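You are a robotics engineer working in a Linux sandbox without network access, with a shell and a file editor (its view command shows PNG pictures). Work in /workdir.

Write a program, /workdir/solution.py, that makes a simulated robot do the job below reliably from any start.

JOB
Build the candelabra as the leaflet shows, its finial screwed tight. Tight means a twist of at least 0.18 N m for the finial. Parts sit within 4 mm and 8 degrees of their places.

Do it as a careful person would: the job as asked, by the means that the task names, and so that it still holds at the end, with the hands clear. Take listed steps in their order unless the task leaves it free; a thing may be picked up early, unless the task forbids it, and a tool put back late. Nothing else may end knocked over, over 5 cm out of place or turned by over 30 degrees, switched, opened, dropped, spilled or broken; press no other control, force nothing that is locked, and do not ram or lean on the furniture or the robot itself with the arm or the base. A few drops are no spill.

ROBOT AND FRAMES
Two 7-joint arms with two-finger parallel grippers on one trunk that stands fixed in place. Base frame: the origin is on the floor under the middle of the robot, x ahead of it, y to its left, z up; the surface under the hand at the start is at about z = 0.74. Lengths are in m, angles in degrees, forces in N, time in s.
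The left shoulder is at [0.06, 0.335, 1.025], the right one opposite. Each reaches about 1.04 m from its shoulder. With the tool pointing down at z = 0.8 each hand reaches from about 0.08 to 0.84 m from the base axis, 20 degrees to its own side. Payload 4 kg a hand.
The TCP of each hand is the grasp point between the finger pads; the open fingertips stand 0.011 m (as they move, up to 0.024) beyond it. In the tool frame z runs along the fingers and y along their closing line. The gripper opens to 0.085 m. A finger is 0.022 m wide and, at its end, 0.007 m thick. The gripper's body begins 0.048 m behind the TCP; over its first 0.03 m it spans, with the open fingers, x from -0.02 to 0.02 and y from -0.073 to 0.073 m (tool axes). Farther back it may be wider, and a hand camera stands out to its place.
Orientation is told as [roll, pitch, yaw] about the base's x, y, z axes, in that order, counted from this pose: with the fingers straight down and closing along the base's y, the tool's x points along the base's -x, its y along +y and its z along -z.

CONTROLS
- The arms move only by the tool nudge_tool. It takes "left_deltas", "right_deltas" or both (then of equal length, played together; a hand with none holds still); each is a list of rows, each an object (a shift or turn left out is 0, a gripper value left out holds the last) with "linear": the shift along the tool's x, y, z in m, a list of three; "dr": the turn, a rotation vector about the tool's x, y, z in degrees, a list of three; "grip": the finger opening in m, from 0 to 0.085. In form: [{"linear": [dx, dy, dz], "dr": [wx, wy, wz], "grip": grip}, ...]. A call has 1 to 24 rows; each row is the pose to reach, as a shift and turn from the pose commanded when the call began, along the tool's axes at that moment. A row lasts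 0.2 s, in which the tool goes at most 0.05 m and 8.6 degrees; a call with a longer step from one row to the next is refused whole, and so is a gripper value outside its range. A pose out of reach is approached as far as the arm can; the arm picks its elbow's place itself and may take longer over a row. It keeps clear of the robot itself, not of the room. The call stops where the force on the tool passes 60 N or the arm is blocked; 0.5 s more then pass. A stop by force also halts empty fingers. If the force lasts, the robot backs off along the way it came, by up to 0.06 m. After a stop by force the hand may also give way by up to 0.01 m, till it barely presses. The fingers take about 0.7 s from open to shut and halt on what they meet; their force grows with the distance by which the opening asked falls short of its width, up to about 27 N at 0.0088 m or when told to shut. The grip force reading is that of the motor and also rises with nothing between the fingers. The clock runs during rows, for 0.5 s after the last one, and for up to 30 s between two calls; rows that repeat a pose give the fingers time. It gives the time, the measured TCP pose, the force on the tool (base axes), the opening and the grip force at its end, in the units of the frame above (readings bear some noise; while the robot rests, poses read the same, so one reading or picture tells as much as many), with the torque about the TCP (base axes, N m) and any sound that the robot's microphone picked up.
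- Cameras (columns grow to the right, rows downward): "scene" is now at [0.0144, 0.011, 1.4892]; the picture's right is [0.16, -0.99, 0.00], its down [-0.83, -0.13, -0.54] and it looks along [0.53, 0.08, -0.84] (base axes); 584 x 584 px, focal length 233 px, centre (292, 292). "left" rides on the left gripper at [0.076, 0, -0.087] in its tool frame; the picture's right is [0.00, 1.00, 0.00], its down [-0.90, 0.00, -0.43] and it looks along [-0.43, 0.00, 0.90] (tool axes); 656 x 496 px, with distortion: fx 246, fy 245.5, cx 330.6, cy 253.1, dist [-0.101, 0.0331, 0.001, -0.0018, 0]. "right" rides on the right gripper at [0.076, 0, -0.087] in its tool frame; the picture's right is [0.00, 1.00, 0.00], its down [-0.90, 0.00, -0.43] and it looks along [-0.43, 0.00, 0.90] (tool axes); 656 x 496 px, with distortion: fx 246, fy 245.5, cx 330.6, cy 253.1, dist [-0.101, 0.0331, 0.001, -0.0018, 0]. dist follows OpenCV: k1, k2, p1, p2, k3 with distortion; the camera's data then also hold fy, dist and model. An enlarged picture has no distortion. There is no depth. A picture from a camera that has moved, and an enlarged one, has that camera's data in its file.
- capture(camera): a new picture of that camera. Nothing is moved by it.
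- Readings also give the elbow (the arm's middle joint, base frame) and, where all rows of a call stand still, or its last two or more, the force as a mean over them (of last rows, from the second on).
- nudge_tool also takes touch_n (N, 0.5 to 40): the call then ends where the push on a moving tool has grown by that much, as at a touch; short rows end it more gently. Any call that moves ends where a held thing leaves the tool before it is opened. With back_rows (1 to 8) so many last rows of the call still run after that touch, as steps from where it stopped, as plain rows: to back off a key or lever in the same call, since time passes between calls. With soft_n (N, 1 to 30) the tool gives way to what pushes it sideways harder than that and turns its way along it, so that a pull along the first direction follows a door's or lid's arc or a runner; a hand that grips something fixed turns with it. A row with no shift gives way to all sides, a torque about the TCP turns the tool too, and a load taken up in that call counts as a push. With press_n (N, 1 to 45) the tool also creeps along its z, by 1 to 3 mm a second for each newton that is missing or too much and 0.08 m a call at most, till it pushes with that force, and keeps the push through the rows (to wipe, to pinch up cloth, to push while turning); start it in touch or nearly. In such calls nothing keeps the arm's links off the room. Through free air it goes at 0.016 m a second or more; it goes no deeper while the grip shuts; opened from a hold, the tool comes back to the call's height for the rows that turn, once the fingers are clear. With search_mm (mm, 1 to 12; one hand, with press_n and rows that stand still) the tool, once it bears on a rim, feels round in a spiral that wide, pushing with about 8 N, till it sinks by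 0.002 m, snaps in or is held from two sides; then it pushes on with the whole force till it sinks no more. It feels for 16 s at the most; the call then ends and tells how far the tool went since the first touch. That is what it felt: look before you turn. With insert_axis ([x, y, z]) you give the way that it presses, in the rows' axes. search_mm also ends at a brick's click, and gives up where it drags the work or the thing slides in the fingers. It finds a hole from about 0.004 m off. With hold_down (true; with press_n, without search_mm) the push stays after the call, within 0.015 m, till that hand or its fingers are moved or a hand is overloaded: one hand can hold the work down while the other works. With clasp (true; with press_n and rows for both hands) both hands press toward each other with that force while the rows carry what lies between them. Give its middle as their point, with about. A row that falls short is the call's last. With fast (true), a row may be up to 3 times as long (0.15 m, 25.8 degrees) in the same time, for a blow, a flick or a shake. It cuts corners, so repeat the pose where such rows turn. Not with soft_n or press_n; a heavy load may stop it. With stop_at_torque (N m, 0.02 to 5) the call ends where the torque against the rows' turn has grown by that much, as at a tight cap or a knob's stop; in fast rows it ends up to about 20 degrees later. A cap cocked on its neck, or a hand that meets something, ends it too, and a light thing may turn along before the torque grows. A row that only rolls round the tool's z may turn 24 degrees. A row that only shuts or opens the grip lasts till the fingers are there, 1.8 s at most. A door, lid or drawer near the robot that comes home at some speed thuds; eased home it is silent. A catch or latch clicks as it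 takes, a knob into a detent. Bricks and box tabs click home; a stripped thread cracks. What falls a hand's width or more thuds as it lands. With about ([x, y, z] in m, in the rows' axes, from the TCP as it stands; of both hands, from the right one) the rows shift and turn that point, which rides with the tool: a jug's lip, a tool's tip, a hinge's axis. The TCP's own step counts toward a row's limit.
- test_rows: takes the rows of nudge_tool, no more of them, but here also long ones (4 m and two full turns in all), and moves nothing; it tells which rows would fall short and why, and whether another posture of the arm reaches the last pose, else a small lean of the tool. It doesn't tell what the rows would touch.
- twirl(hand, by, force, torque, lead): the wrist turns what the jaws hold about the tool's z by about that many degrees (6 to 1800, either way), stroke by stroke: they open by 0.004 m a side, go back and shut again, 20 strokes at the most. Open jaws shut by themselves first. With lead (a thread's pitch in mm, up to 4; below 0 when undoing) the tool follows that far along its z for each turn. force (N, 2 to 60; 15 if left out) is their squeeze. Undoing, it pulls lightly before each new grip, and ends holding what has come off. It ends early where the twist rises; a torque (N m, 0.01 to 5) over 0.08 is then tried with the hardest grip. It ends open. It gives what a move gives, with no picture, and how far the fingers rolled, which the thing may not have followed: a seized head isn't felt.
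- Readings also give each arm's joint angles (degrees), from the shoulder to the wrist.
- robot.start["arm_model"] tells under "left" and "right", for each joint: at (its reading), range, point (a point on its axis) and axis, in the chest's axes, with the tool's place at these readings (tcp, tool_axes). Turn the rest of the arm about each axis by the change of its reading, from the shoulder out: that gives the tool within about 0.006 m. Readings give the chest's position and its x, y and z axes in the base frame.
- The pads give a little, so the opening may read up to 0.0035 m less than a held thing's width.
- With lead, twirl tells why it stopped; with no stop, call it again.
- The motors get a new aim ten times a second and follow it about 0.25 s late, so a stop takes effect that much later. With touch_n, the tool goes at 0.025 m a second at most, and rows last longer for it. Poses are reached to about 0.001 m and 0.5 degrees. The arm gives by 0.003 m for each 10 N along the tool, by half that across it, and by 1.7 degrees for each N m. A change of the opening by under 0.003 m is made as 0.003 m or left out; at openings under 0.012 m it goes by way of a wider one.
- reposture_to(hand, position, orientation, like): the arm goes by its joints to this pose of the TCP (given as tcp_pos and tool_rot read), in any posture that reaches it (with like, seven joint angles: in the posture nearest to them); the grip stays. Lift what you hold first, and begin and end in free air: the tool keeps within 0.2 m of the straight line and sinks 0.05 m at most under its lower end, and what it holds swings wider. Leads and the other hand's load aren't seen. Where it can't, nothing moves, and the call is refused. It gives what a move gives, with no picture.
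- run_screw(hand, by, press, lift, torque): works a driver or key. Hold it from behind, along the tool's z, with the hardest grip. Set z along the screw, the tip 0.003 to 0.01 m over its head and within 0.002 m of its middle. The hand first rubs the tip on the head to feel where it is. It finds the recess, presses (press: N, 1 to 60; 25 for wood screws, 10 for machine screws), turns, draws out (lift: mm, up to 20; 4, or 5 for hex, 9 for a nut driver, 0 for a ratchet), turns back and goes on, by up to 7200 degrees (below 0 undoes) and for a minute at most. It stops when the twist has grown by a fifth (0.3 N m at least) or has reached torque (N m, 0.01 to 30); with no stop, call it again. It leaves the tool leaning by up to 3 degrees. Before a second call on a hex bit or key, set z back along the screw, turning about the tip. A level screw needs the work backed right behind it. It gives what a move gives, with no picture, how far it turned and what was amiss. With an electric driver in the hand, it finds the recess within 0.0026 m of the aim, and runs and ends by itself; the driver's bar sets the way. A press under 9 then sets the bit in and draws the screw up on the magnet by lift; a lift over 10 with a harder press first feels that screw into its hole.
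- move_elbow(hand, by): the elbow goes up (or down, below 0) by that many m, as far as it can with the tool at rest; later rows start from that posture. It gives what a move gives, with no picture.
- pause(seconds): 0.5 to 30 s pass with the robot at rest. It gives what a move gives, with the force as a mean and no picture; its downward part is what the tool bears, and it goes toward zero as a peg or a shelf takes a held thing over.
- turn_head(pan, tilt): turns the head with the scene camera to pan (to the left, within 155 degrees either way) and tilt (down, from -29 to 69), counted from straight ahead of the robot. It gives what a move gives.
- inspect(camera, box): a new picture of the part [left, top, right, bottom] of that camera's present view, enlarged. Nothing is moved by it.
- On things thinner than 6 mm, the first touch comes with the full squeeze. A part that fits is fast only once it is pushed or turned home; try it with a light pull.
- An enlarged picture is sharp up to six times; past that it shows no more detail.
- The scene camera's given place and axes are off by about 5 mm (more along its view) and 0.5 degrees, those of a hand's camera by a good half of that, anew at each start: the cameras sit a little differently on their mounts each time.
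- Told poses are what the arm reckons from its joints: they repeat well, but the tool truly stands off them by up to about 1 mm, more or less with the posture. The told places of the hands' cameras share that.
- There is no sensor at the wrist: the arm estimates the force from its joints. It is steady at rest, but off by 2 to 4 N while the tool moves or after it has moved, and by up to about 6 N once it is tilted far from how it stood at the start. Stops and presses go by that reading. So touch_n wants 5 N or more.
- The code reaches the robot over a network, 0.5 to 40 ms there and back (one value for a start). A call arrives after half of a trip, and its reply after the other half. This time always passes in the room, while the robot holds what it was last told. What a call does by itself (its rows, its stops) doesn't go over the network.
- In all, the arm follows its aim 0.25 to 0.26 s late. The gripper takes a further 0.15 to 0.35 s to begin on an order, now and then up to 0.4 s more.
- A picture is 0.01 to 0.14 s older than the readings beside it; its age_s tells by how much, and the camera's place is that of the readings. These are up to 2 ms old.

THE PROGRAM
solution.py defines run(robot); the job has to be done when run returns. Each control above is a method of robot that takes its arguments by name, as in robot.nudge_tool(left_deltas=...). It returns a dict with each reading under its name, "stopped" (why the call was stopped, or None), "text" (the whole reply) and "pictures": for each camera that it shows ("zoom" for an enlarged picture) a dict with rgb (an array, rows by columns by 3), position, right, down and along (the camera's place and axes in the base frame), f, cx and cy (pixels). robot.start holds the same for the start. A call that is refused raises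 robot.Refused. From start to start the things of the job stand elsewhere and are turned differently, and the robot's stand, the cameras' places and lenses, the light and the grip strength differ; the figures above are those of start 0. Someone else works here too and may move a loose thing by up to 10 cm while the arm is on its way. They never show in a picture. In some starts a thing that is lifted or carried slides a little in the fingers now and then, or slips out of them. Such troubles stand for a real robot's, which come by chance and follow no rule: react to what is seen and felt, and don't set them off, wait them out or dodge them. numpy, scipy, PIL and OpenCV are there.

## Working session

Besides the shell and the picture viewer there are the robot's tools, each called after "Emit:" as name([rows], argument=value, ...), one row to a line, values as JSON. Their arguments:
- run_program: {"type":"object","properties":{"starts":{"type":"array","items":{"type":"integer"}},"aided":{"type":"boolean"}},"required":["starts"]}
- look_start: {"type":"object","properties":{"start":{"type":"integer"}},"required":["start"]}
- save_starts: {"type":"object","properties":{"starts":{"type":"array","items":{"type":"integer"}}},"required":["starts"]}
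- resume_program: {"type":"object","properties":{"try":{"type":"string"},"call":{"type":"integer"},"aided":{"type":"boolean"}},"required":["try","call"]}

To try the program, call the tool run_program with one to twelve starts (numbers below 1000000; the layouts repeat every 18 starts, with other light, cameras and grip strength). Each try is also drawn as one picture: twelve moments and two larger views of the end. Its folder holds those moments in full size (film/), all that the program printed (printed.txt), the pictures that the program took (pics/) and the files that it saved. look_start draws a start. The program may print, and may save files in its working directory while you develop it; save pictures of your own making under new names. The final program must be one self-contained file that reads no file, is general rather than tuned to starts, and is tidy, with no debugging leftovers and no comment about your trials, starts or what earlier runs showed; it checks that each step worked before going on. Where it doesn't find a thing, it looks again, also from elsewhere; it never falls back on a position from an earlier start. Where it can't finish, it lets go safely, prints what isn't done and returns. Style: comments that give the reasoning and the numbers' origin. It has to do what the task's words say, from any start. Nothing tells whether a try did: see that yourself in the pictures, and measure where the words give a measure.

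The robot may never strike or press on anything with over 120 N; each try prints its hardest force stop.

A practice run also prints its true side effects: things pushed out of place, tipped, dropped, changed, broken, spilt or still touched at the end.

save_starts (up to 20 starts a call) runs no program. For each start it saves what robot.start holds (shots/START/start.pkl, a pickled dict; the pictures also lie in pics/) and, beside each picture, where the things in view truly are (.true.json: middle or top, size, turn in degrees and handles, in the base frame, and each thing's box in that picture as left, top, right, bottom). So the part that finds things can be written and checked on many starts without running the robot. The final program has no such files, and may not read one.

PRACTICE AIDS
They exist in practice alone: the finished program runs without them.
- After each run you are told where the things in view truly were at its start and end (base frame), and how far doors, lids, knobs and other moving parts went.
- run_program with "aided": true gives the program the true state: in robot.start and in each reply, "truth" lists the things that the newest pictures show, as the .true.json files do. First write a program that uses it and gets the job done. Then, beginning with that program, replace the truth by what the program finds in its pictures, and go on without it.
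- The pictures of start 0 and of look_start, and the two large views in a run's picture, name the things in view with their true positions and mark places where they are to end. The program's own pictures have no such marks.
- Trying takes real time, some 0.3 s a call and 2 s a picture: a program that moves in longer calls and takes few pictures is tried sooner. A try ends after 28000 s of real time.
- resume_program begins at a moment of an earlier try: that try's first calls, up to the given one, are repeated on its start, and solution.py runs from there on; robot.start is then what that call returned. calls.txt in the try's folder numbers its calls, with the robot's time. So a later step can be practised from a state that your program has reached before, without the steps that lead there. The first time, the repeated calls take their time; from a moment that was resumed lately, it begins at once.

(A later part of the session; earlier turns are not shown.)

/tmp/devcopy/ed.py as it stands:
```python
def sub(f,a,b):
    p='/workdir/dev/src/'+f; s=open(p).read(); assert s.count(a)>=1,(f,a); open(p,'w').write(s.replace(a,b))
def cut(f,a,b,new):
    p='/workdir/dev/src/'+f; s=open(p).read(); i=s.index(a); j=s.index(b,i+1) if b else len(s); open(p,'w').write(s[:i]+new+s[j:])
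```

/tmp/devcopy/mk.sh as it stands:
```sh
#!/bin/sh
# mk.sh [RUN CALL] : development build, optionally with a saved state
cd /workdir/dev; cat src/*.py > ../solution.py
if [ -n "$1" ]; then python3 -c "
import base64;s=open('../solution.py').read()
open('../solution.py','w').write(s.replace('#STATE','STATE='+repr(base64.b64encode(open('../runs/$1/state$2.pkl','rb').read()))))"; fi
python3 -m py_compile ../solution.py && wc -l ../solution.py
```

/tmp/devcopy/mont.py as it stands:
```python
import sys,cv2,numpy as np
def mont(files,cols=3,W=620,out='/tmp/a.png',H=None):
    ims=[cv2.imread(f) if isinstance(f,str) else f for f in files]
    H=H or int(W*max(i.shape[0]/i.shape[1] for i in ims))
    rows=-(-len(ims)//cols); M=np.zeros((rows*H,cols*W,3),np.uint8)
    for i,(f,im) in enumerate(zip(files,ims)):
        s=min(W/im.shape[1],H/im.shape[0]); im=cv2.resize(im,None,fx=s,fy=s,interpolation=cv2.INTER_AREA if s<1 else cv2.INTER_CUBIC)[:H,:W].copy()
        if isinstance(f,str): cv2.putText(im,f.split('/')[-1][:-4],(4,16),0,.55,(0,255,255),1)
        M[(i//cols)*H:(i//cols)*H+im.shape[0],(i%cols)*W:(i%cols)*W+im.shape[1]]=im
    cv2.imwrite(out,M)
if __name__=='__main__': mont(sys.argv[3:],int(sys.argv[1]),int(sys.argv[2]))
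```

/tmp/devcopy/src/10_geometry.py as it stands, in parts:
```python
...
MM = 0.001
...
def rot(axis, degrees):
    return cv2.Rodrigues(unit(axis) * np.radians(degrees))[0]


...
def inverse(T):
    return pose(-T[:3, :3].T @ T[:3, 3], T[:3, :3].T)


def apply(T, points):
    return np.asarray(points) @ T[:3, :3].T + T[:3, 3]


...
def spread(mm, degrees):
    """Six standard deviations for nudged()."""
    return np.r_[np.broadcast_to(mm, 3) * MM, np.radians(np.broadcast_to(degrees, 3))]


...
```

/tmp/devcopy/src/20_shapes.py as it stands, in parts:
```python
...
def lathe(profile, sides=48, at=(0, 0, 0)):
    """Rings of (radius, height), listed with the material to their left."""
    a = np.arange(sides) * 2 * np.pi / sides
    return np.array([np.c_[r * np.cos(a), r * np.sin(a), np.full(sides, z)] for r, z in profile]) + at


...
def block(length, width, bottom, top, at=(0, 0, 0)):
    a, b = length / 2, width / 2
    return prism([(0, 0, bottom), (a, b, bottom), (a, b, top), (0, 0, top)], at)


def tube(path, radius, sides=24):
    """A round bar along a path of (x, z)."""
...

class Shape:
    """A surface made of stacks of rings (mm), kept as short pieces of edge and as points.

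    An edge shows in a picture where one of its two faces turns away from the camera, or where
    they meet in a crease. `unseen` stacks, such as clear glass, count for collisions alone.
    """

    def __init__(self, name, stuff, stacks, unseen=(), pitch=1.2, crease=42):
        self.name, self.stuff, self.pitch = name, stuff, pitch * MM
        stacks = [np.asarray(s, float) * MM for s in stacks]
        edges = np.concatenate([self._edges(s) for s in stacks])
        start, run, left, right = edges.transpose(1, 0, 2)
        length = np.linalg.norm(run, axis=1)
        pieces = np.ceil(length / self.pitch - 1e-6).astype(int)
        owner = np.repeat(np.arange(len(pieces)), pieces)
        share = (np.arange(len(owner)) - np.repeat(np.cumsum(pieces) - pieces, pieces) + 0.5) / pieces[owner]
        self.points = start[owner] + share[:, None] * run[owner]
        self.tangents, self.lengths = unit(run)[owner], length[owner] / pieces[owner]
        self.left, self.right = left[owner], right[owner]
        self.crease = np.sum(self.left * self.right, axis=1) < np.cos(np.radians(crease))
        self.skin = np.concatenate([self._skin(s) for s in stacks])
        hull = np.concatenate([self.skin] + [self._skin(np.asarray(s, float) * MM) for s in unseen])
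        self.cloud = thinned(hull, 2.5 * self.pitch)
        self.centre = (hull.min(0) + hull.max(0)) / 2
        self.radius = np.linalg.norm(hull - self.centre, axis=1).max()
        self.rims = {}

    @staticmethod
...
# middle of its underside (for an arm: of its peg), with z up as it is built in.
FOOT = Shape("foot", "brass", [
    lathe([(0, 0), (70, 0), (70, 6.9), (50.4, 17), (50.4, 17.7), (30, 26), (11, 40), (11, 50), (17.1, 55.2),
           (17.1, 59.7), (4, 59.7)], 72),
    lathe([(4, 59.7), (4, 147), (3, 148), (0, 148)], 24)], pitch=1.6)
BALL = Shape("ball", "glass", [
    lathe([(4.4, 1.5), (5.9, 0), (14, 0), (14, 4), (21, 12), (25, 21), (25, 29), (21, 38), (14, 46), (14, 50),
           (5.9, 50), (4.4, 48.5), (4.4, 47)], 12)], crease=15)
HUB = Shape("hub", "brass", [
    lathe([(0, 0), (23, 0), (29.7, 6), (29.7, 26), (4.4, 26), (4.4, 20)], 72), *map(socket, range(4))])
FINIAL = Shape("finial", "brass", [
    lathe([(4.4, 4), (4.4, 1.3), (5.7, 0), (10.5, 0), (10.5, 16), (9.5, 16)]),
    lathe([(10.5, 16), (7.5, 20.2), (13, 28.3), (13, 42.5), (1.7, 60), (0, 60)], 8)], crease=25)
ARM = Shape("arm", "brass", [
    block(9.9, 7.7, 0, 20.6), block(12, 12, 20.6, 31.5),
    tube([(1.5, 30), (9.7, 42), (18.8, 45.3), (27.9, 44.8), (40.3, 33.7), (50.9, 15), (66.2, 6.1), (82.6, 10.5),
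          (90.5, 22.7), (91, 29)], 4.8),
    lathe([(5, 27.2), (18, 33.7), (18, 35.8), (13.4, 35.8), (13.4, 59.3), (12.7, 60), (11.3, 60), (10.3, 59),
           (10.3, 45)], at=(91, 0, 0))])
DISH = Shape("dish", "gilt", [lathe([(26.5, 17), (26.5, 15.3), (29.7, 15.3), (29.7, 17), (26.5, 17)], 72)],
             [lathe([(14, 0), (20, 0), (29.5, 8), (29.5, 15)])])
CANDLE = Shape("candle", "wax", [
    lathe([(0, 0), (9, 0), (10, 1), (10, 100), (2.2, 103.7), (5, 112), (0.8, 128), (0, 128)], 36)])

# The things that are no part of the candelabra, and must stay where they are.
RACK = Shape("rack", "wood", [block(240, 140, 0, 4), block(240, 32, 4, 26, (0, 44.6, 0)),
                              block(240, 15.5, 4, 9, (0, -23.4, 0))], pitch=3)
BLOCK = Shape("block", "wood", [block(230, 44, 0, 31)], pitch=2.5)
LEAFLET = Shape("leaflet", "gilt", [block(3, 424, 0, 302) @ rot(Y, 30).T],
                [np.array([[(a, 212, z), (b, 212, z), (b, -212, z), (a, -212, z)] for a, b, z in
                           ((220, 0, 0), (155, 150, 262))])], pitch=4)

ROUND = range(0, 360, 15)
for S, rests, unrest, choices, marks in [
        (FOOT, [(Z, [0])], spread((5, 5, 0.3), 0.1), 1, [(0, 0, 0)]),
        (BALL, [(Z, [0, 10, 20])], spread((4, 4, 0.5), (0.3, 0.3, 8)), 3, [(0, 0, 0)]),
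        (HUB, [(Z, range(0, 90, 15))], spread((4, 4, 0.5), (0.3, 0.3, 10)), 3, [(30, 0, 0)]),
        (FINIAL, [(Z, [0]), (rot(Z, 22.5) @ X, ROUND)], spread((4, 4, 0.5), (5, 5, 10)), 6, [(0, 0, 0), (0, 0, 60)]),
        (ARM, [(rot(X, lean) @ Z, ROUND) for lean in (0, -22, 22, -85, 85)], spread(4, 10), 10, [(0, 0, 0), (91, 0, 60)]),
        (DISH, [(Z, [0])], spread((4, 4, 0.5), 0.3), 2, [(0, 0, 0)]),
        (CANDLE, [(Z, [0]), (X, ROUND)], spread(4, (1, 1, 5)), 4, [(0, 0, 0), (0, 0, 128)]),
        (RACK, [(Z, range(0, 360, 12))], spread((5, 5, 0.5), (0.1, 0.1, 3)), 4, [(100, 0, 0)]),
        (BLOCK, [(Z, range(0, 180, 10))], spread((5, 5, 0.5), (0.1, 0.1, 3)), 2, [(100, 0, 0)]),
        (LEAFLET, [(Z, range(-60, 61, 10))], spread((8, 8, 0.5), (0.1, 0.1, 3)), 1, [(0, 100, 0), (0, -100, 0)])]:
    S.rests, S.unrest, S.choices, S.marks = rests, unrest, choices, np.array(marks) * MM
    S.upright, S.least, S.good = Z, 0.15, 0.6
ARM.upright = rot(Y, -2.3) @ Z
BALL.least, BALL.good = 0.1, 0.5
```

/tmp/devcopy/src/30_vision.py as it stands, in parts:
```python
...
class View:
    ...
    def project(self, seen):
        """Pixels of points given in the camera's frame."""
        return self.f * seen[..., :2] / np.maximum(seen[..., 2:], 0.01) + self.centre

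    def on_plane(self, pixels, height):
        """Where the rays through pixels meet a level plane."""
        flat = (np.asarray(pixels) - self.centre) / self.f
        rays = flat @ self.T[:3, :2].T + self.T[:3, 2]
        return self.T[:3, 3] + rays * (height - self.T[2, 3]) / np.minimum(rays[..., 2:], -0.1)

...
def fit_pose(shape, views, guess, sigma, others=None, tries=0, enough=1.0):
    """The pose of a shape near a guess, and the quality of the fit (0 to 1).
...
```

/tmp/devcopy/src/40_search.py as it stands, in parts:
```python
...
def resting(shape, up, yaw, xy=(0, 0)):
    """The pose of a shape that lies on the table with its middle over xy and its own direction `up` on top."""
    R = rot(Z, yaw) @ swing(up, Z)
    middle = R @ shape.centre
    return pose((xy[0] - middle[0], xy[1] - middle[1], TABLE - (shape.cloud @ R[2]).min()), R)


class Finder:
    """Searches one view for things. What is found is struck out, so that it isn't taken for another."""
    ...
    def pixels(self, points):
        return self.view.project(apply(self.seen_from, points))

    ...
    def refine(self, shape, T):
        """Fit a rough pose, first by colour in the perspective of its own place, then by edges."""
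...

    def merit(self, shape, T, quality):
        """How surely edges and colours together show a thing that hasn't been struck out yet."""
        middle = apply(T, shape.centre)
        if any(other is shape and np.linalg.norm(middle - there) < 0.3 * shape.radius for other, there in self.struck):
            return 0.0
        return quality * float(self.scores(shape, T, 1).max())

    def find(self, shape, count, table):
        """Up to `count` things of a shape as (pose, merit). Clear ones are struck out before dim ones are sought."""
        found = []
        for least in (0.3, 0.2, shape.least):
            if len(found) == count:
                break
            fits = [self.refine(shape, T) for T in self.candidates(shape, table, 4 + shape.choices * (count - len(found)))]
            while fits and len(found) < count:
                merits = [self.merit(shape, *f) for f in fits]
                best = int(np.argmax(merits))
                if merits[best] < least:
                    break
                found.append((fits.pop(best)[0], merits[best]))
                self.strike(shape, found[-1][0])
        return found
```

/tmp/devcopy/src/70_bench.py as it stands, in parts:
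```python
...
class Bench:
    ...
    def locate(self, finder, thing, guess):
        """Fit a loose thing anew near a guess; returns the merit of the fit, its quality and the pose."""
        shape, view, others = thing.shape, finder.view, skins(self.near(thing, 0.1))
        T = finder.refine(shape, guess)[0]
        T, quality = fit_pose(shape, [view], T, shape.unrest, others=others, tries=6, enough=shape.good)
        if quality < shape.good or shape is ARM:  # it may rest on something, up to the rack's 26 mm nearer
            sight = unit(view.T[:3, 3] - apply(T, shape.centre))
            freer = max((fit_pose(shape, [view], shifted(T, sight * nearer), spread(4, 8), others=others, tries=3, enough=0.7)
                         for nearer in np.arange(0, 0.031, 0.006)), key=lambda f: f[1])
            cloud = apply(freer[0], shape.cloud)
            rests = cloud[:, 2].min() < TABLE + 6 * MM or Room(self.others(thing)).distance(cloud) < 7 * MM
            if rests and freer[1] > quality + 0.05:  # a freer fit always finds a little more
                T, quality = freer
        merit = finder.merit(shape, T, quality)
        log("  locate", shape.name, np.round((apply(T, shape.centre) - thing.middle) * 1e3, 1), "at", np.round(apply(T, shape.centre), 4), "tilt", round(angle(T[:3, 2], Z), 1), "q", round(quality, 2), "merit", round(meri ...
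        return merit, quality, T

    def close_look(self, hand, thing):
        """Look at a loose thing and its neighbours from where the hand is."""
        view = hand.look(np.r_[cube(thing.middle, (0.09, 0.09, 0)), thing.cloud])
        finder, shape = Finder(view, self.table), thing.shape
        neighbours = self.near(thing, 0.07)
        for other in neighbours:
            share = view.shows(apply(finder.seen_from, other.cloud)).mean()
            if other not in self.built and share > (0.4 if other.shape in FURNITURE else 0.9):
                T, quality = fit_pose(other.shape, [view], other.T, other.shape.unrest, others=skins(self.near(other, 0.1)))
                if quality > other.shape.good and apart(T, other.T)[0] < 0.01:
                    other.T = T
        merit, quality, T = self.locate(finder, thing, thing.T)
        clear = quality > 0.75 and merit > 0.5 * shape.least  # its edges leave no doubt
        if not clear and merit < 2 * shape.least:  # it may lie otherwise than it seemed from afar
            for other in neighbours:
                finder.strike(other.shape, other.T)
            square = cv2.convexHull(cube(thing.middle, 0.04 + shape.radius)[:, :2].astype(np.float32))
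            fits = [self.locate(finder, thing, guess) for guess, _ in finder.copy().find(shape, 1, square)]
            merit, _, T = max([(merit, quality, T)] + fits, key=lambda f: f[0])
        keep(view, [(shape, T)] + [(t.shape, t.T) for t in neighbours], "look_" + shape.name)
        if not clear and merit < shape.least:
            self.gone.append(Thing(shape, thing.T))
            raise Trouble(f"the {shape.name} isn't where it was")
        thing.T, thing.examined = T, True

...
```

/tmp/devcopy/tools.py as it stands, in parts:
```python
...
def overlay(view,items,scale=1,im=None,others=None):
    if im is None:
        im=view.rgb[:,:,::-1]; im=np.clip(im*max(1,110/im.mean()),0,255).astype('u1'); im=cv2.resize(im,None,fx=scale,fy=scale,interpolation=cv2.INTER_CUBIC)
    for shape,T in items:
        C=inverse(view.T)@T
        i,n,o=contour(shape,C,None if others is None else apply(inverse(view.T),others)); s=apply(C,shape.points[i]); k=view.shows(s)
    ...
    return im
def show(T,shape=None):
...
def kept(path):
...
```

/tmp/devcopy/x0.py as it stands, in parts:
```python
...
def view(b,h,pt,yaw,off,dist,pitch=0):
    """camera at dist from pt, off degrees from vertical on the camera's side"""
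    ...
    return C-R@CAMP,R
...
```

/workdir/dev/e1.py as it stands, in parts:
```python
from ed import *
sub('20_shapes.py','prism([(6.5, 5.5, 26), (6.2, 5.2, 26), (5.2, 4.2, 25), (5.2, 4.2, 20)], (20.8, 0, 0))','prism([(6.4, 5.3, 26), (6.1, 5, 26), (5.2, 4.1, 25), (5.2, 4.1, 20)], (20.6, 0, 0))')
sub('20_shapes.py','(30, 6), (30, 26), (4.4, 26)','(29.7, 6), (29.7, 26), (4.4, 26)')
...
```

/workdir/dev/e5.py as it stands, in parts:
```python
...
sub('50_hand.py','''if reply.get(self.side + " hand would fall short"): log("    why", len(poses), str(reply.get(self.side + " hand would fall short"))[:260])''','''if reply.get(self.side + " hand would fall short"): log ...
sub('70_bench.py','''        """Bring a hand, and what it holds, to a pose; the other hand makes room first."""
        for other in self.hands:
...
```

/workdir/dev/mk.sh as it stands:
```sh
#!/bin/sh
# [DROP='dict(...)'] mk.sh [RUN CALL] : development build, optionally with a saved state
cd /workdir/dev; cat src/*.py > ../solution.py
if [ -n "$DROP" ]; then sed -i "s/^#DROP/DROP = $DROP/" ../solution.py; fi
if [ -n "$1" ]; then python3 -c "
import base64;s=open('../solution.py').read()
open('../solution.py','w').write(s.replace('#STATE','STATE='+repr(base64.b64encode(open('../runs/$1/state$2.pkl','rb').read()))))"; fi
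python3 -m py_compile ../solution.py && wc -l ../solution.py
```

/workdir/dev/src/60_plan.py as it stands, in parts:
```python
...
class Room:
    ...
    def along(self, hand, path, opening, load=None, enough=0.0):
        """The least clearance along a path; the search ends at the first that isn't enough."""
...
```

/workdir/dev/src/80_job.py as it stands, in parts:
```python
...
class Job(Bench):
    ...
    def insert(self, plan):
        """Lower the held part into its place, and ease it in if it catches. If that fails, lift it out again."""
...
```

View /tmp/a.png

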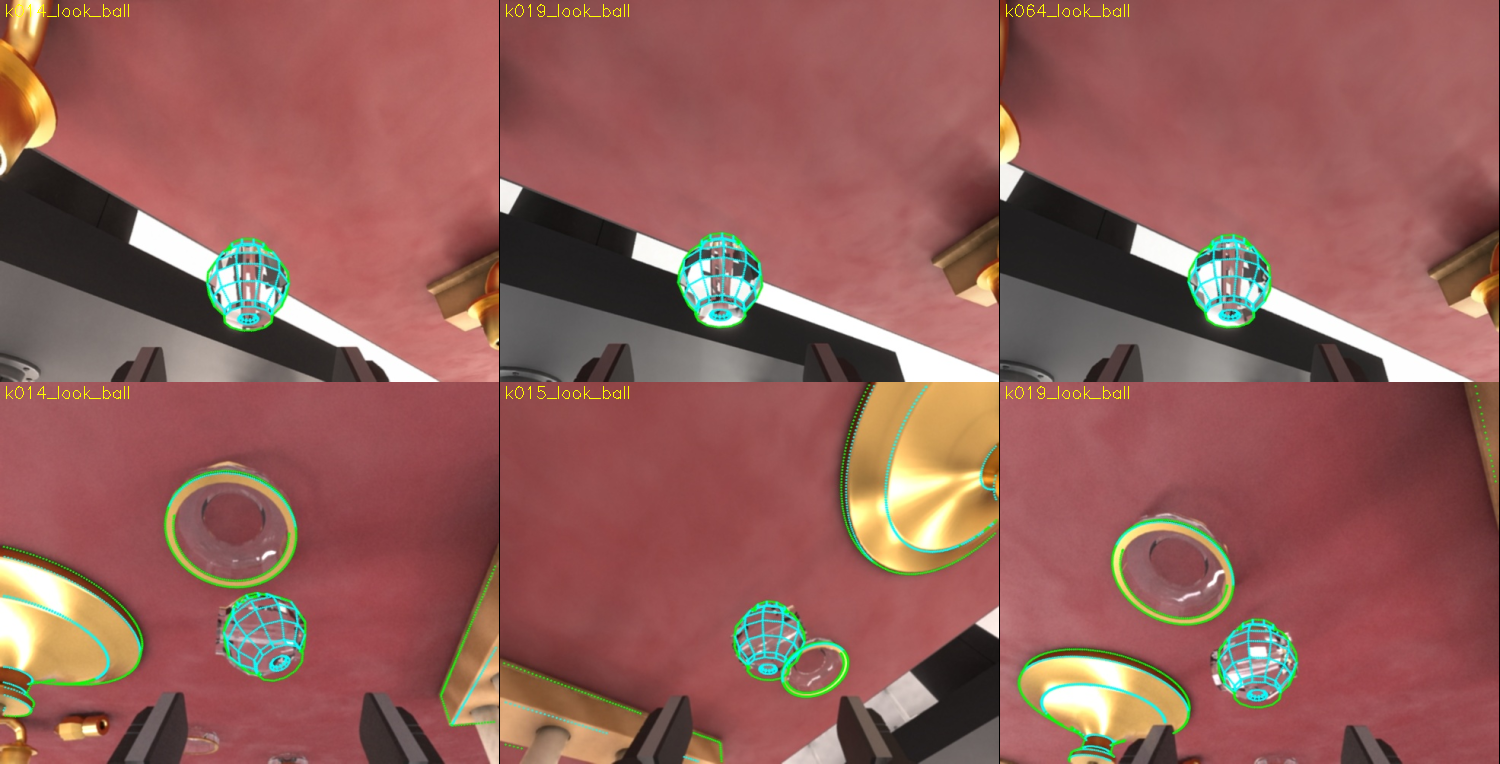

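```bash
cd /workdir/dev; cat > /tmp/e.py <<'EOF'
from ed import *
cut('20_shapes.py','class Shape:','        stacks = [np.asarray','''ROUND = range(0, 360, 15)


class Shape:
    """A surface made of stacks of rings (mm), kept as short pieces of edge and as points.

    An edge shows in a picture where one of its two faces turns away from the camera, or where
    they meet at more than `crease` degrees. `unseen` stacks, such as clear glass, count for
    collisions alone. The rest tells how to search for it:

    rests, falls: how it lies on the table, and after a fall, as (its own direction that points up, turns to try)
    unrest: how far a fit may stray from such a pose
    choices: how many matches by colour deserve a fit by edges; two differ if their `marks` (mm) lie apart
    good, least: the share of its edges that a true fit finds, and the merit below which a find is taken for chance
    """

    def __init__(self, name, stuff, stacks, rests, unrest, choices, falls=(), marks=((0, 0, 0),), unseen=(), upright=Z,
                 pitch=1.2, crease=42, good=0.6, least=0.15):
        self.name, self.stuff, self.pitch, self.upright = name, stuff, pitch * MM, upright
        self.rests, self.falls, self.unrest, self.choices, self.marks = rests, falls, unrest, choices, np.array(marks) * MM
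        self.good, self.least = good, least
''')
sub('20_shapes.py','        self.rims = {}\n','')
cut('20_shapes.py','FOOT = Shape(',None,'''FOOT = Shape("foot", "brass", [
    lathe([(0, 0), (70, 0), (70, 6.9), (50.4, 17), (50.4, 17.7), (30, 26), (11, 40), (11, 50), (17.1, 55.2),
           (17.1, 59.7), (4, 59.7)], 72),
    lathe([(4, 59.7), (4, 147), (3, 148), (0, 148)], 24)],
    rests=[(Z, [0])], unrest=spread((5, 5, 0.3), 0.1), choices=1, pitch=1.6)
BALL = Shape("ball", "glass", [
    lathe([(4.4, 1.5), (5.9, 0), (14, 0), (14, 4), (21, 12), (25, 21), (25, 29), (21, 38), (14, 46), (14, 50),
           (5.9, 50), (4.4, 48.5), (4.4, 47)], 12)],
    rests=[(Z, [0, 10, 20])], falls=[(rot(Z, 15) @ rot(Y, tilt) @ Z, ROUND) for tilt in (90, 64)],
    unrest=spread((4, 4, 0.5), (0.3, 0.3, 8)), choices=3, crease=15, good=0.5, least=0.1)
HUB = Shape("hub", "brass", [
    lathe([(0, 0), (23, 0), (29.7, 6), (29.7, 26), (4.4, 26), (4.4, 20)], 72), *map(socket, range(4))],
    rests=[(Z, range(0, 90, 15))], unrest=spread((4, 4, 0.5), (0.3, 0.3, 10)), choices=3, marks=[(30, 0, 0)])
FINIAL = Shape("finial", "brass", [
    lathe([(4.4, 4), (4.4, 1.3), (5.7, 0), (10.5, 0), (10.5, 16), (9.5, 16)]),
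    lathe([(10.5, 16), (7.5, 20.2), (13, 28.3), (13, 42.5), (1.7, 60), (0, 60)], 8)],
    rests=[(Z, [0]), (along(22.5), ROUND)], unrest=spread((4, 4, 0.5), (5, 5, 10)), choices=6,
    marks=[(0, 0, 0), (0, 0, 60)], crease=25)
ARM = Shape("arm", "brass", [
    block(9.9, 7.7, 0, 20.6), block(12, 12, 20.6, 31.5),
    tube([(1.5, 30), (9.7, 42), (18.8, 45.3), (27.9, 44.8), (40.3, 33.7), (50.9, 15), (66.2, 6.1), (82.6, 10.5),
          (90.5, 22.7), (91, 29)], 4.8),
    lathe([(5, 27.2), (18, 33.7), (18, 35.8), (13.4, 35.8), (13.4, 59.3), (12.7, 60), (11.3, 60), (10.3, 59),
           (10.3, 45)], at=(91, 0, 0))],
    rests=[(rot(X, lean) @ Z, ROUND) for lean in (0, -22, 22, -85, 85)], unrest=spread(4, 10), choices=10,
    marks=[(0, 0, 0), (91, 0, 60)], upright=rot(Y, -2.3) @ Z)
DISH = Shape("dish", "gilt", [
    lathe([(26.5, 17), (26.5, 15.3), (29.7, 15.3), (29.7, 17), (26.5, 17)], 72)],
    unseen=[lathe([(14, 0), (20, 0), (29.5, 8), (29.5, 15)])],
    rests=[(Z, [0])], unrest=spread((4, 4, 0.5), 0.3), choices=2)
CANDLE = Shape("candle", "wax", [
    lathe([(0, 0), (9, 0), (10, 1), (10, 100), (2.2, 103.7), (5, 112), (0.8, 128), (0, 128)], 36)],
    rests=[(Z, [0]), (X, ROUND)], unrest=spread(4, (1, 1, 5)), choices=4, marks=[(0, 0, 0), (0, 0, 128)])

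# The things that are no part of the candelabra, and must stay where they are.
RACK = Shape("rack", "wood", [
    block(240, 140, 0, 4), block(240, 32, 4, 26, (0, 44.6, 0)), block(240, 15.5, 4, 9, (0, -23.4, 0))],
    rests=[(Z, range(0, 360, 12))], unrest=spread((5, 5, 0.5), (0.1, 0.1, 3)), choices=4, marks=[(100, 0, 0)], pitch=3)
BLOCK = Shape("block", "wood", [
    block(230, 44, 0, 31)],
    rests=[(Z, range(0, 180, 10))], unrest=spread((5, 5, 0.5), (0.1, 0.1, 3)), choices=2, marks=[(100, 0, 0)], pitch=2.5)
LEAFLET = Shape("leaflet", "gilt", [
    block(3, 424, 0, 302) @ rot(Y, 30).T],
    unseen=[np.array([[(a, 212, z), (b, 212, z), (b, -212, z), (a, -212, z)] for a, b, z in ((220, 0, 0), (155, 150, 262))])],
    rests=[(Z, range(-60, 61, 10))], unrest=spread((8, 8, 0.5), (0.1, 0.1, 3)), choices=1,
    marks=[(0, 100, 0), (0, -100, 0)], pitch=4)
''')
sub('40_search.py','''    def merit(self, shape, T, quality):''','''    def tumble(self, shape, T, quality):
        """A fit, or a better one with the shape fallen over, which its outline alone wouldn't tell."""
        best, there = (T, quality), self.pixels(apply(T, shape.centre))
        for up, yaws in shape.falls if quality < shape.good else ():
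            xy = self.view.on_plane(there, apply(resting(shape, up, 0), shape.centre)[2])[:2]
            for yaw in yaws:
                T, quality = fit_pose(shape, [self.view], resting(shape, up, yaw, xy), spread((4, 4, 1), 5))
                best = max(best, (T, quality - 0.04), key=lambda f: f[1])  # the best of many finds more by chance
        return best

    def merit(self, shape, T, quality):''')
sub('40_search.py','''            while fits and len(found) < count:''','''            if least == shape.least:
                fits = [self.tumble(shape, *f) if self.merit(shape, *f) > 0.5 * least else f for f in fits]
            while fits and len(found) < count:''')
sub('70_bench.py','''        T, quality = fit_pose(shape, [view], T, shape.unrest, others=others, tries=6, enough=shape.good)
''','''        T, quality = finder.tumble(shape, *fit_pose(shape, [view], T, shape.unrest, others=others, tries=6, enough=shape.good))
''')
sub('70_bench.py','''        clear = quality > 0.75 and merit > 0.5 * shape.least  # its edges leave no doubt
''','''        # Its edges may leave no doubt. Glass has no colour of its own, but chance doesn't draw its many facets.
        clear = quality > shape.good if shape is BALL else quality > 0.75 and merit > 0.5 * shape.least
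''')
EOF
PYTHONPATH=.:$PYTHONPATH python3 /tmp/e.py; cat > /tmp/t.py <<'EOF'
import sys; sys.path.insert(0,'/workdir/dev')
from tools import *
ims=[]
for f in sorted(glob.glob('/workdir/runs/034_start[27]/*look_ball.pkl'))[1::2]+sorted(glob.glob('/workdir/runs/031_start*/*look_ball.pkl'))[:6]:
    v,items,things=kept(f); T=items[0][1]; fi=Finder(v); t0=time.time()
    T=resting(BALL,Z,0,apply(T,BALL.centre)[:2])
    T=fi.refine(BALL,T)[0]; T,q=fit_pose(BALL,[v],T,BALL.unrest,tries=6,enough=.5); T2,q2=fi.tumble(BALL,T,min(q,0.0))
    print(f[14:-14],round(q,2),round(q2,2),show(T2,BALL),round(fi.merit(BALL,T2,q2),2),round(time.time()-t0,1))
    if q2>q:
        u,w=v.project(apply(inverse(v.T),apply(T2,BALL.centre))).astype(int); im=overlay(v,[(BALL,T2)],2)[max(2*w-160,0):2*w+160,max(2*u-160,0):2*u+160]; n=f'/tmp/b{len(ims)}.png'; cv2.imwrite(n,im); ims.append(n)
os.system('python3 /workdir/dev/mont.py 5 300 '+' '.join(ims[:10]))
EOF
python3 /tmp/t.py
```

```text
034_start2/k014 0.27 0.39 [528.2 149.  765. ] yaw -19.7 tilt 89.7 0.2 1.5
034_start2/k019 0.29 0.44 [534.2 147.3 765.5] yaw -17.9 tilt 89.5 0.13 1.5
034_start2/k029 0.26 0.56 [535.6 145.6 765. ] yaw -21.2 tilt 90.1 0.18 1.5
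034_start2/k035 0.32 0.54 [532.7 145.2 765.2] yaw 157.5 tilt 89.7 0.09 1.5
034_start2/k045 0.29 0.56 [532.9 145.2 764.8] yaw -23.4 tilt 90.0 0.2 1.5
034_start2/k051 0.24 0.57 [585.8 185.2 764.5] yaw 58.7 tilt 66.5 0.26 1.4
034_start2/k059 0.18 0.26 [536.8 254.  764.3] yaw -162.5 tilt 61.5 0.04 1.5
034_start7/k010 0.64 0.28 [376.6 -99.2 763.7] yaw 179.1 tilt 91.1 0.13 1.4
034_start7/k019 0.61 0.33 [276.5 -85.2 764.3] yaw -58.1 tilt 89.5 0.02 1.4
034_start7/k029 0.65 0.32 [277.1 -84.5 764.8] yaw 86.1 tilt 90.7 0.03 1.4
034_start7/k039 0.54 0.34 [275.9 -85.6 763.6] yaw -44.9 tilt 90.1 0.07 1.4
034_start7/k049 0.64 0.31 [277.3 -84.6 764.6] yaw -61.1 tilt 90.5 0.04 1.3
034_start7/k059 0.6 0.32 [276.7 -85.  764. ] yaw 174.4 tilt 65.4 0.02 1.4
034_start7/k069 0.49 0.34 [277.5 -84.1 764.6] yaw -134.2 tilt 63.1 0.07 1.5
034_start7/k077 0.31 0.62 [410.1 -36.9 764.6] yaw 32.1 tilt 66.0 0.26 1.5
034_start7/k079 0.29 0.61 [410.4 -36.9 764.9] yaw 32.2 tilt 65.9 0.28 1.5
034_start7/k084 0.33 0.64 [414.  -37.9 764.9] yaw 20.4 tilt 65.8 0.19 1.5
031_start45/k010 0.54 0.26 [382.1 340.7 763.8] yaw -172.9 tilt 92.4 0.15 1.3
031_start47/k010 0.39 0.24 [432.2 172.5 763.5] yaw -178.7 tilt 62.3 0.11 1.6
031_start48/k012 0.46 0.21 [673.6 195.7 762.7] yaw 68.7 tilt 67.3 0.1 1.4
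031_start49/k010 0.51 0.22 [568.1 -67.9 764.3] yaw -108.6 tilt 90.7 0.07 1.4
031_start50/k010 0.6 0.28 [481.9 325.1 764.4] yaw -70.5 tilt 92.3 0.12 1.3
031_start51/k010 0.44 0.29 [526.5 196.5 763.6] yaw 105.7 tilt 90.8 0.12 1.5
```

View /tmp/a.png

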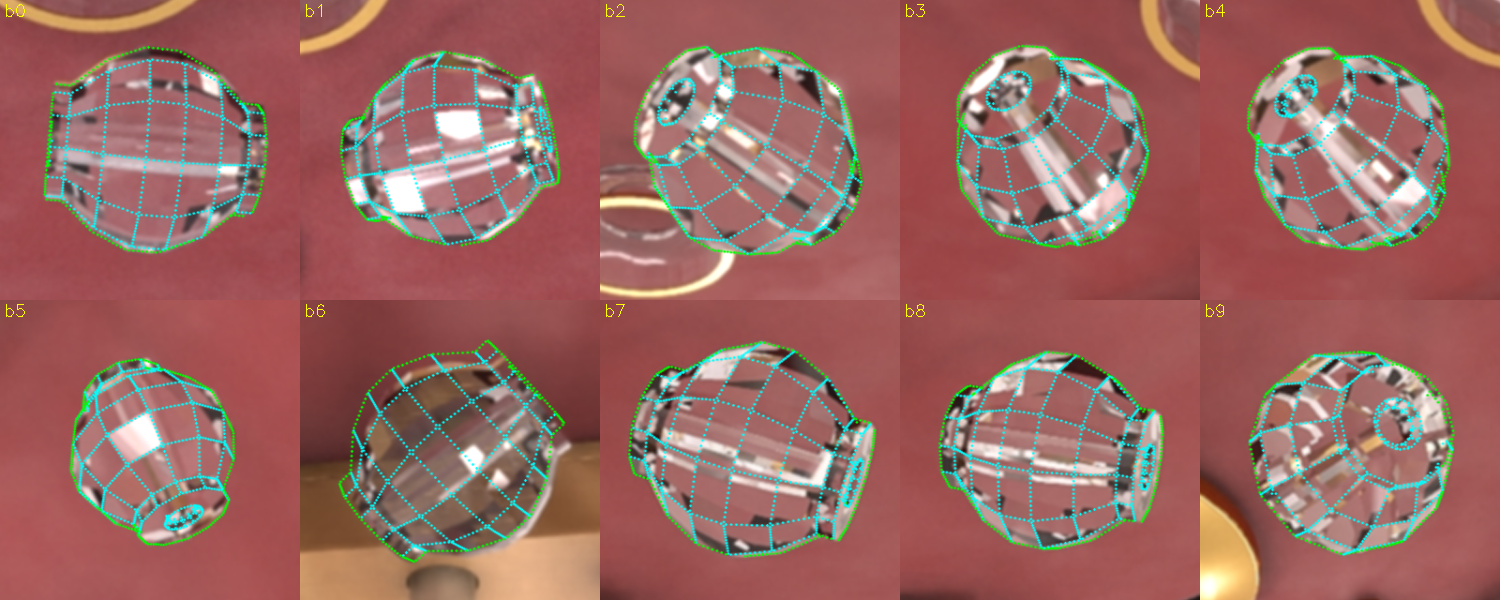

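```bash
cd /workdir; grep -n CHECKPOINT runs/034_start2/log.txt | head -4; grep -n CHECKPOINT runs/034_start7/log.txt | tail -4;  DROP='dict(hub=0.9,finial=0.3,arm=0.5,dish=0.7,candle=0.5)' dev/mk.sh
```

```text
241:[676 263] CHECKPOINT 363
2219 ../solution.py
```

Emit:
run_program(starts=[50,2,3,7], aided=true)

```text
start 50: the program ran to its end; ended at 1759 s after 810 calls; force stops 0; side effects: cd arm3 was dropped, not set down; cd hub was dropped, not set down; cd finial was dropped, not set down; cd arm1 was dropped, not set down; picture: runs/035_start50/film.png
truly, at the start (base frame, m): candelabra foot middle [0.567, 0.099, 0.814], turned -136.0 degrees; crystal ball middle [0.483, 0.325, 0.765], turned 23.0 degrees; arm hub middle [0.609, 0.313, 0.753], turned -85.0 degrees; candle arm middle [0.493, -0.226, 0.769], turned -107.0 degrees; drip dish middle [0.429, 0.429, 0.749], turned -84.0 degrees; taper candle middle [0.515, 0.487, 0.81], turned -90.0 degrees; candle arm middle [0.56, -0.122, 0.778], turned -86.0 degrees; drip dish middle [0.576, 0.402, 0.749], turned -104.0 degrees; taper candle middle [0.573, 0.487, 0.81], turned -90.0 degrees; candle arm middle [0.668, -0.168, 0.772], turned 45.0 degrees; drip dish middle [0.694, 0.374, 0.749], turned -21.0 degrees; taper candle middle [0.631, 0.486, 0.81], turned -90.0 degrees; candle arm middle [0.78, 0.115, 0.768], turned -56.0 degrees; drip dish middle [0.7, 0.279, 0.749], turned -79.0 degrees; taper candle middle [0.689, 0.486, 0.81], turned -90.0 degrees; finial middle [0.771, 0.223, 0.753], turned -77.0 degrees
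truly, at the end (base frame, m): candelabra foot middle [0.567, 0.099, 0.814], turned -137.0 degrees; crystal ball middle [0.567, 0.099, 0.825], turned 72.0 degrees; arm hub middle [0.567, 0.099, 0.863], turned -74.0 degrees; candle arm middle [0.585, 0.03, 0.885], turned -75.0 degrees; drip dish middle [0.429, 0.429, 0.749], turned -84.0 degrees; taper candle middle [0.515, 0.487, 0.81], turned -90.0 degrees; candle arm middle [0.548, 0.168, 0.885], turned 106.0 degrees; drip dish middle [0.576, 0.402, 0.749], turned -104.0 degrees; taper candle middle [0.573, 0.487, 0.81], turned -90.0 degrees; candle arm middle [0.498, 0.08, 0.885], turned -164.0 degrees; drip dish middle [0.694, 0.374, 0.749], turned -21.0 degrees; taper candle middle [0.631, 0.486, 0.81], turned -90.0 degrees; candle arm middle [0.652, 0.056, 0.754], turned -97.0 degrees; drip dish middle [0.74, 0.253, 0.749], turned -115.0 degrees; taper candle middle [0.689, 0.486, 0.81], turned -90.0 degrees; finial middle [0.567, 0.099, 0.906], turned -119.0 degrees
Looking again: the left hand didn't arrive: the held thing left the tool
Looking again: the left hand didn't arrive: the held thing left the tool
Looking again: the left hand didn't arrive: the held thing left the tool
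Looking again: the arm can't be taken as it lies
Looking again: the right hand didn't arrive: the held thing left the tool
Looking again: the arm can't be taken as it lies
Looking again: no arm can be taken
Looking again: the arm isn't where it was
Looking again: the arm can't be taken as it lies
Looking again: the arm can't be taken as it lies
Looking again: the arm can't be taken as it lies
Looking again: the arm can't be taken as it lies
Looking again: the arm can't be taken as it lies
Looking again: the arm can't be taken as it lies
Looking again: the arm can't be taken as it lies
Looking again: the arm can't be taken as it lies
Looking again: the arm can't be taken as it lies
Looking again: the arm can't be taken as it lies
Looking again: the arm can't be taken as it lies
Looking again: the arm can't be taken as it lies
Not done: place the arm, place the dish, place the dish, place the dish, place the dish, place the candle, place the candle, place the candle, place the candle.

start 2: the program ran to its end; ended at 1422 s after 896 calls; force stops 0; side effects: none; picture: runs/035_start2/film.png
truly, at the start (base frame, m): candelabra foot middle [0.518, -0.009, 0.814], turned 17.0 degrees; crystal ball middle [0.592, 0.165, 0.765], turned 147.0 degrees; arm hub middle [0.841, -0.104, 0.753], turned -170.0 degrees; candle arm middle [0.499, -0.326, 0.778], turned -99.0 degrees; drip dish middle [0.466, 0.15, 0.749], turned -13.0 degrees; taper candle middle [0.487, 0.305, 0.81], turned -88.0 degrees; candle arm middle [0.561, -0.336, 0.778], turned -99.0 degrees; drip dish middle [0.739, 0.391, 0.749], turned 88.0 degrees; taper candle middle [0.545, 0.307, 0.81], turned -88.0 degrees; candle arm middle [0.662, -0.404, 0.774], turned 73.0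 degrees; drip dish middle [0.732, 0.021, 0.749], turned -12.0 degrees; taper candle middle [0.603, 0.31, 0.81], turned -88.0 degrees; candle arm middle [0.624, -0.155, 0.768], turned 7.0 degrees; drip dish middle [0.858, 0.115, 0.749], turned -174.0 degrees; taper candle middle [0.661, 0.312, 0.81], turned -88.0 degrees; finial middle [0.66, -0.08, 0.753], turned 91.0 degrees
truly, at the end (base frame, m): candelabra foot middle [0.518, -0.009, 0.814], turned 17.0 degrees; crystal ball middle [0.518, -0.009, 0.825], turned 135.0 degrees; arm hub middle [0.179, 0.009, 0.059], turned 82.0 degrees; candle arm middle [0.499, -0.326, 0.778], turned -99.0 degrees; drip dish middle [0.466, 0.15, 0.749], turned -13.0 degrees; taper candle middle [0.487, 0.305, 0.81], turned -88.0 degrees; candle arm middle [0.561, -0.336, 0.778], turned -99.0 degrees; drip dish middle [0.739, 0.391, 0.749], turned 88.0 degrees; taper candle middle [0.545, 0.307, 0.81], turned -88.0 degrees; candle arm middle [0.662, -0.404, 0.774], turned 73.0 degrees; drip dish middle [0.732, 0.021, 0.749], turned -12.0 degrees; taper candle middle [0.603, 0.31, 0.81], turned -88.0 degrees; candle arm middle [0.624, -0.155, 0.768], turned 7.0 degrees; drip dish middle [0.858, 0.115, 0.749], turned -174.0 degrees; taper candle middle [0.661, 0.312, 0.81], turned -88.0 degrees; finial middle [0.66, -0.08, 0.753], turned 91.0 degrees
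Looking again: the right hand didn't arrive: the held thing left the tool
Looking again: the hub isn't where it was
Looking again: the hub isn't where it was
Looking again: the hub isn't where it was
Looking again: the hub isn't where it was
Looking again: the hub isn't where it was
Looking again: the hub isn't where it was
Looking again: the hub isn't where it was
Looking again: the hub isn't where it was
Looking again: the hub isn't where it was
Looking again: the hub isn't where it was
Looking again: the hub isn't where it was
Looking again: the hub isn't where it was
Looking again: the hub isn't where it was
Looking again: the hub isn't where it was
Not done: place the hub, place the finial, place the arm, place the arm, place the arm, place the arm, place the dish, place the dish, place the dish, place the dish, place the candle, place the candle, place the candle, place the candle, tighten the finial.

start 3: the program ran to its end; ended at 2237 s after 1054 calls; force stops 0; side effects: cd arm0 on the floor; cd arm0 was dropped, not set down; cd arm3 was dropped, not set down; cd hub was dropped, not set down; picture: runs/035_start3/film.png
truly, at the start (base frame, m): candelabra foot middle [0.452, 0.0, 0.814], turned -90.0 degrees; crystal ball middle [0.447, 0.234, 0.765], turned 168.0 degrees; arm hub middle [0.447, 0.131, 0.753], turned -59.0 degrees; candle arm middle [0.273, -0.189, 0.768], turned -104.0 degrees; drip dish middle [0.423, 0.491, 0.749], turned -106.0 degrees; taper candle middle [0.443, 0.328, 0.81], turned -84.0 degrees; candle arm middle [0.588, -0.278, 0.768], turned -110.0 degrees; drip dish middle [0.633, 0.053, 0.749], turned -119.0 degrees; taper candle middle [0.501, 0.334, 0.81], turned -84.0 degrees; candle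 arm middle [0.289, -0.017, 0.768], turned -16.0 degrees; drip dish middle [0.618, 0.454, 0.749], turned 165.0 degrees; taper candle middle [0.559, 0.34, 0.81], turned -84.0 degrees; candle arm middle [0.612, -0.025, 0.768], turned -177.0 degrees; drip dish middle [0.582, 0.247, 0.749], turned 86.0 degrees; taper candle middle [0.616, 0.345, 0.81], turned -84.0 degrees; finial middle [0.359, 0.225, 0.753], turned 131.0 degrees
truly, at the end (base frame, m): candelabra foot middle [0.452, 0.0, 0.814], turned -90.0 degrees; crystal ball middle [0.452, 0.0, 0.825], turned -180.0 degrees; arm hub middle [0.452, 0.0, 0.863], turned -45.0 degrees; candle arm middle [0.304, 0.016, 0.013], turned -26.0 degrees; drip dish middle [0.423, 0.491, 0.749], turned -106.0 degrees; taper candle middle [0.443, 0.328, 0.81], turned -84.0 degrees; candle arm middle [0.401, -0.051, 0.885], turned -135.0 degrees; drip dish middle [0.633, 0.053, 0.749], turned -119.0 degrees; taper candle middle [0.501, 0.334, 0.81], turned -84.0 degrees; candle arm middle [0.502, -0.05, 0.885], turned -45.0 degrees; drip dish middle [0.618, 0.454, 0.749], turned 165.0 degrees; taper candle middle [0.559, 0.34, 0.81], turned -84.0 degrees; candle arm middle [0.401, 0.05, 0.885], turned 135.0 degrees; drip dish middle [0.582, 0.247, 0.749], turned 86.0 degrees; taper candle middle [0.616, 0.345, 0.81], turned -84.0 degrees; finial middle [0.452, 0.0, 0.906], turned -90.0 degrees
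Looking again: the left hand didn't arrive: the held thing left the tool
Looking again: the right hand didn't arrive: the held thing left the tool
Looking again: the left hand didn't arrive: the held thing left the tool
Looking again: the right hand didn't arrive: the held thing left the tool
Looking again: the right hand didn't arrive: the held thing left the tool
Looking again: the arm isn't where it was
Looking again: the arm isn't where it was
Looking again: the arm isn't where it was
Looking again: the arm isn't where it was
Looking again: the arm isn't where it was
Looking again: the arm isn't where it was
Looking again: the arm isn't where it was
Looking again: the arm isn't where it was
Looking again: the arm isn't where it was
Looking again: the arm isn't where it was
Looking again: the arm isn't where it was
Looking again: the arm isn't where it was
Looking again: the arm isn't where it was
Looking again: the arm isn't where it was
Looking again: the arm isn't where it was
Looking again: the arm isn't where it was
Not done: place the arm, place the dish, place the dish, place the dish, place the dish, place the candle, place the candle, place the candle, place the candle.

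start 7: the program ran to its end; ended at 2696 s after 1356 calls; force stops 0; side effects: none; picture: runs/035_start7/film.png
truly, at the start (base frame, m): candelabra foot middle [0.509, 0.043, 0.814], turned 36.0 degrees; crystal ball middle [0.377, -0.099, 0.765], turned 96.0 degrees; arm hub middle [0.434, 0.437, 0.753], turned 77.0 degrees; candle arm middle [0.418, -0.2, 0.773], turned -173.0 degrees; drip dish middle [0.522, 0.27, 0.749], turned -54.0 degrees; taper candle middle [0.375, 0.36, 0.81], turned -90.0 degrees; candle arm middle [0.689, 0.009, 0.768], turned -79.0 degrees; drip dish middle [0.339, 0.199, 0.749], turned 139.0 degrees; taper candle middle [0.433, 0.36, 0.81], turned -90.0 degrees; candle arm middle [0.344, 0.055, 0.768], turned -174.0 degrees; drip dish middle [0.618, 0.215, 0.749], turned -88.0 degrees; taper candle middle [0.491, 0.36, 0.81], turned -90.0 degrees; candle arm middle [0.567, -0.383, 0.768], turned 117.0 degrees; drip dish middle [0.735, 0.107, 0.749], turned 180.0 degrees; taper candle middle [0.549, 0.36, 0.81], turned -90.0 degrees; finial middle [0.649, -0.17, 0.753], turned -135.0 degrees
truly, at the end (base frame, m): candelabra foot middle [0.51, 0.043, 0.814], turned 36.0 degrees; crystal ball middle [0.51, 0.043, 0.825], turned 0.0 degrees; arm hub middle [0.51, 0.044, 0.863], turned -55.0 degrees; candle arm middle [0.469, 0.102, 0.885], turned 125.0 degrees; drip dish middle [0.429, -0.555, 0.748], turned -91.0 degrees; taper candle middle [0.374, 0.36, 0.81], turned -89.0 degrees; candle arm middle [0.616, 0.237, 0.765], turned 69.0 degrees; drip dish middle [0.339, 0.199, 0.749], turned 139.0 degrees; taper candle middle [0.433, 0.361, 0.81], turned -89.0 degrees; candle arm middle [0.452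, 0.002, 0.885], turned -145.0 degrees; drip dish middle [0.628, 0.248, 0.749], turned -148.0 degrees; taper candle middle [0.491, 0.361, 0.81], turned -89.0 degrees; candle arm middle [0.551, -0.014, 0.885], turned -55.0 degrees; drip dish middle [0.735, 0.107, 0.749], turned 180.0 degrees; taper candle middle [0.548, 0.363, 0.81], turned -89.0 degrees; finial middle [0.509, 0.043, 0.906], turned 42.0 degrees
Looking again: the left hand didn't arrive: stopped in row 2 (left hand): the held thing left the tool; the commanded pose is now the measured one
Looking again: the left hand didn't arrive: the held thing left the tool
Looking again: the left hand didn't arrive: the held thing left the tool
Looking again: the right hand didn't arrive: the held thing left the tool
Looking again: the left hand didn't arrive: the held thing left the tool
Looking again: the left hand didn't arrive: the held thing left the tool
Looking again: the left hand didn't arrive: the held thing left the tool
Looking again: the left hand didn't arrive: the held thing left the tool
Looking again: the left hand didn't arrive: the held thing left the tool
Looking again: the right hand didn't arrive: the held thing left the tool
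Looking again: the left hand didn't arrive: the held thing left the tool
Looking again: the left hand didn't arrive: the held thing left the tool
Looking again: the right hand didn't arrive: the held thing left the tool
Looking again: the right hand didn't arrive: the held thing left the tool
Looking again: the right hand didn't arrive: the held thing left the tool
Looking again: the right hand didn't arrive: the held thing left the tool
Looking again: the left hand didn't arrive: the held thing left the tool
Looking again: the arm isn't where it was
Looking again: the arm isn't where it was
Looking again: the arm isn't where it was
Looking again: the arm isn't where it was
Looking again: the arm isn't where it was
Looking again: the arm isn't where it was
Looking again: the arm isn't where it was
Looking again: the arm isn't where it was
Looking again: the arm isn't where it was
Looking again: the arm isn't where it was
Not done: place the arm, place the dish, place the dish, place the dish, place the dish, place the candle, place the candle, place the candle, place the candle.
```

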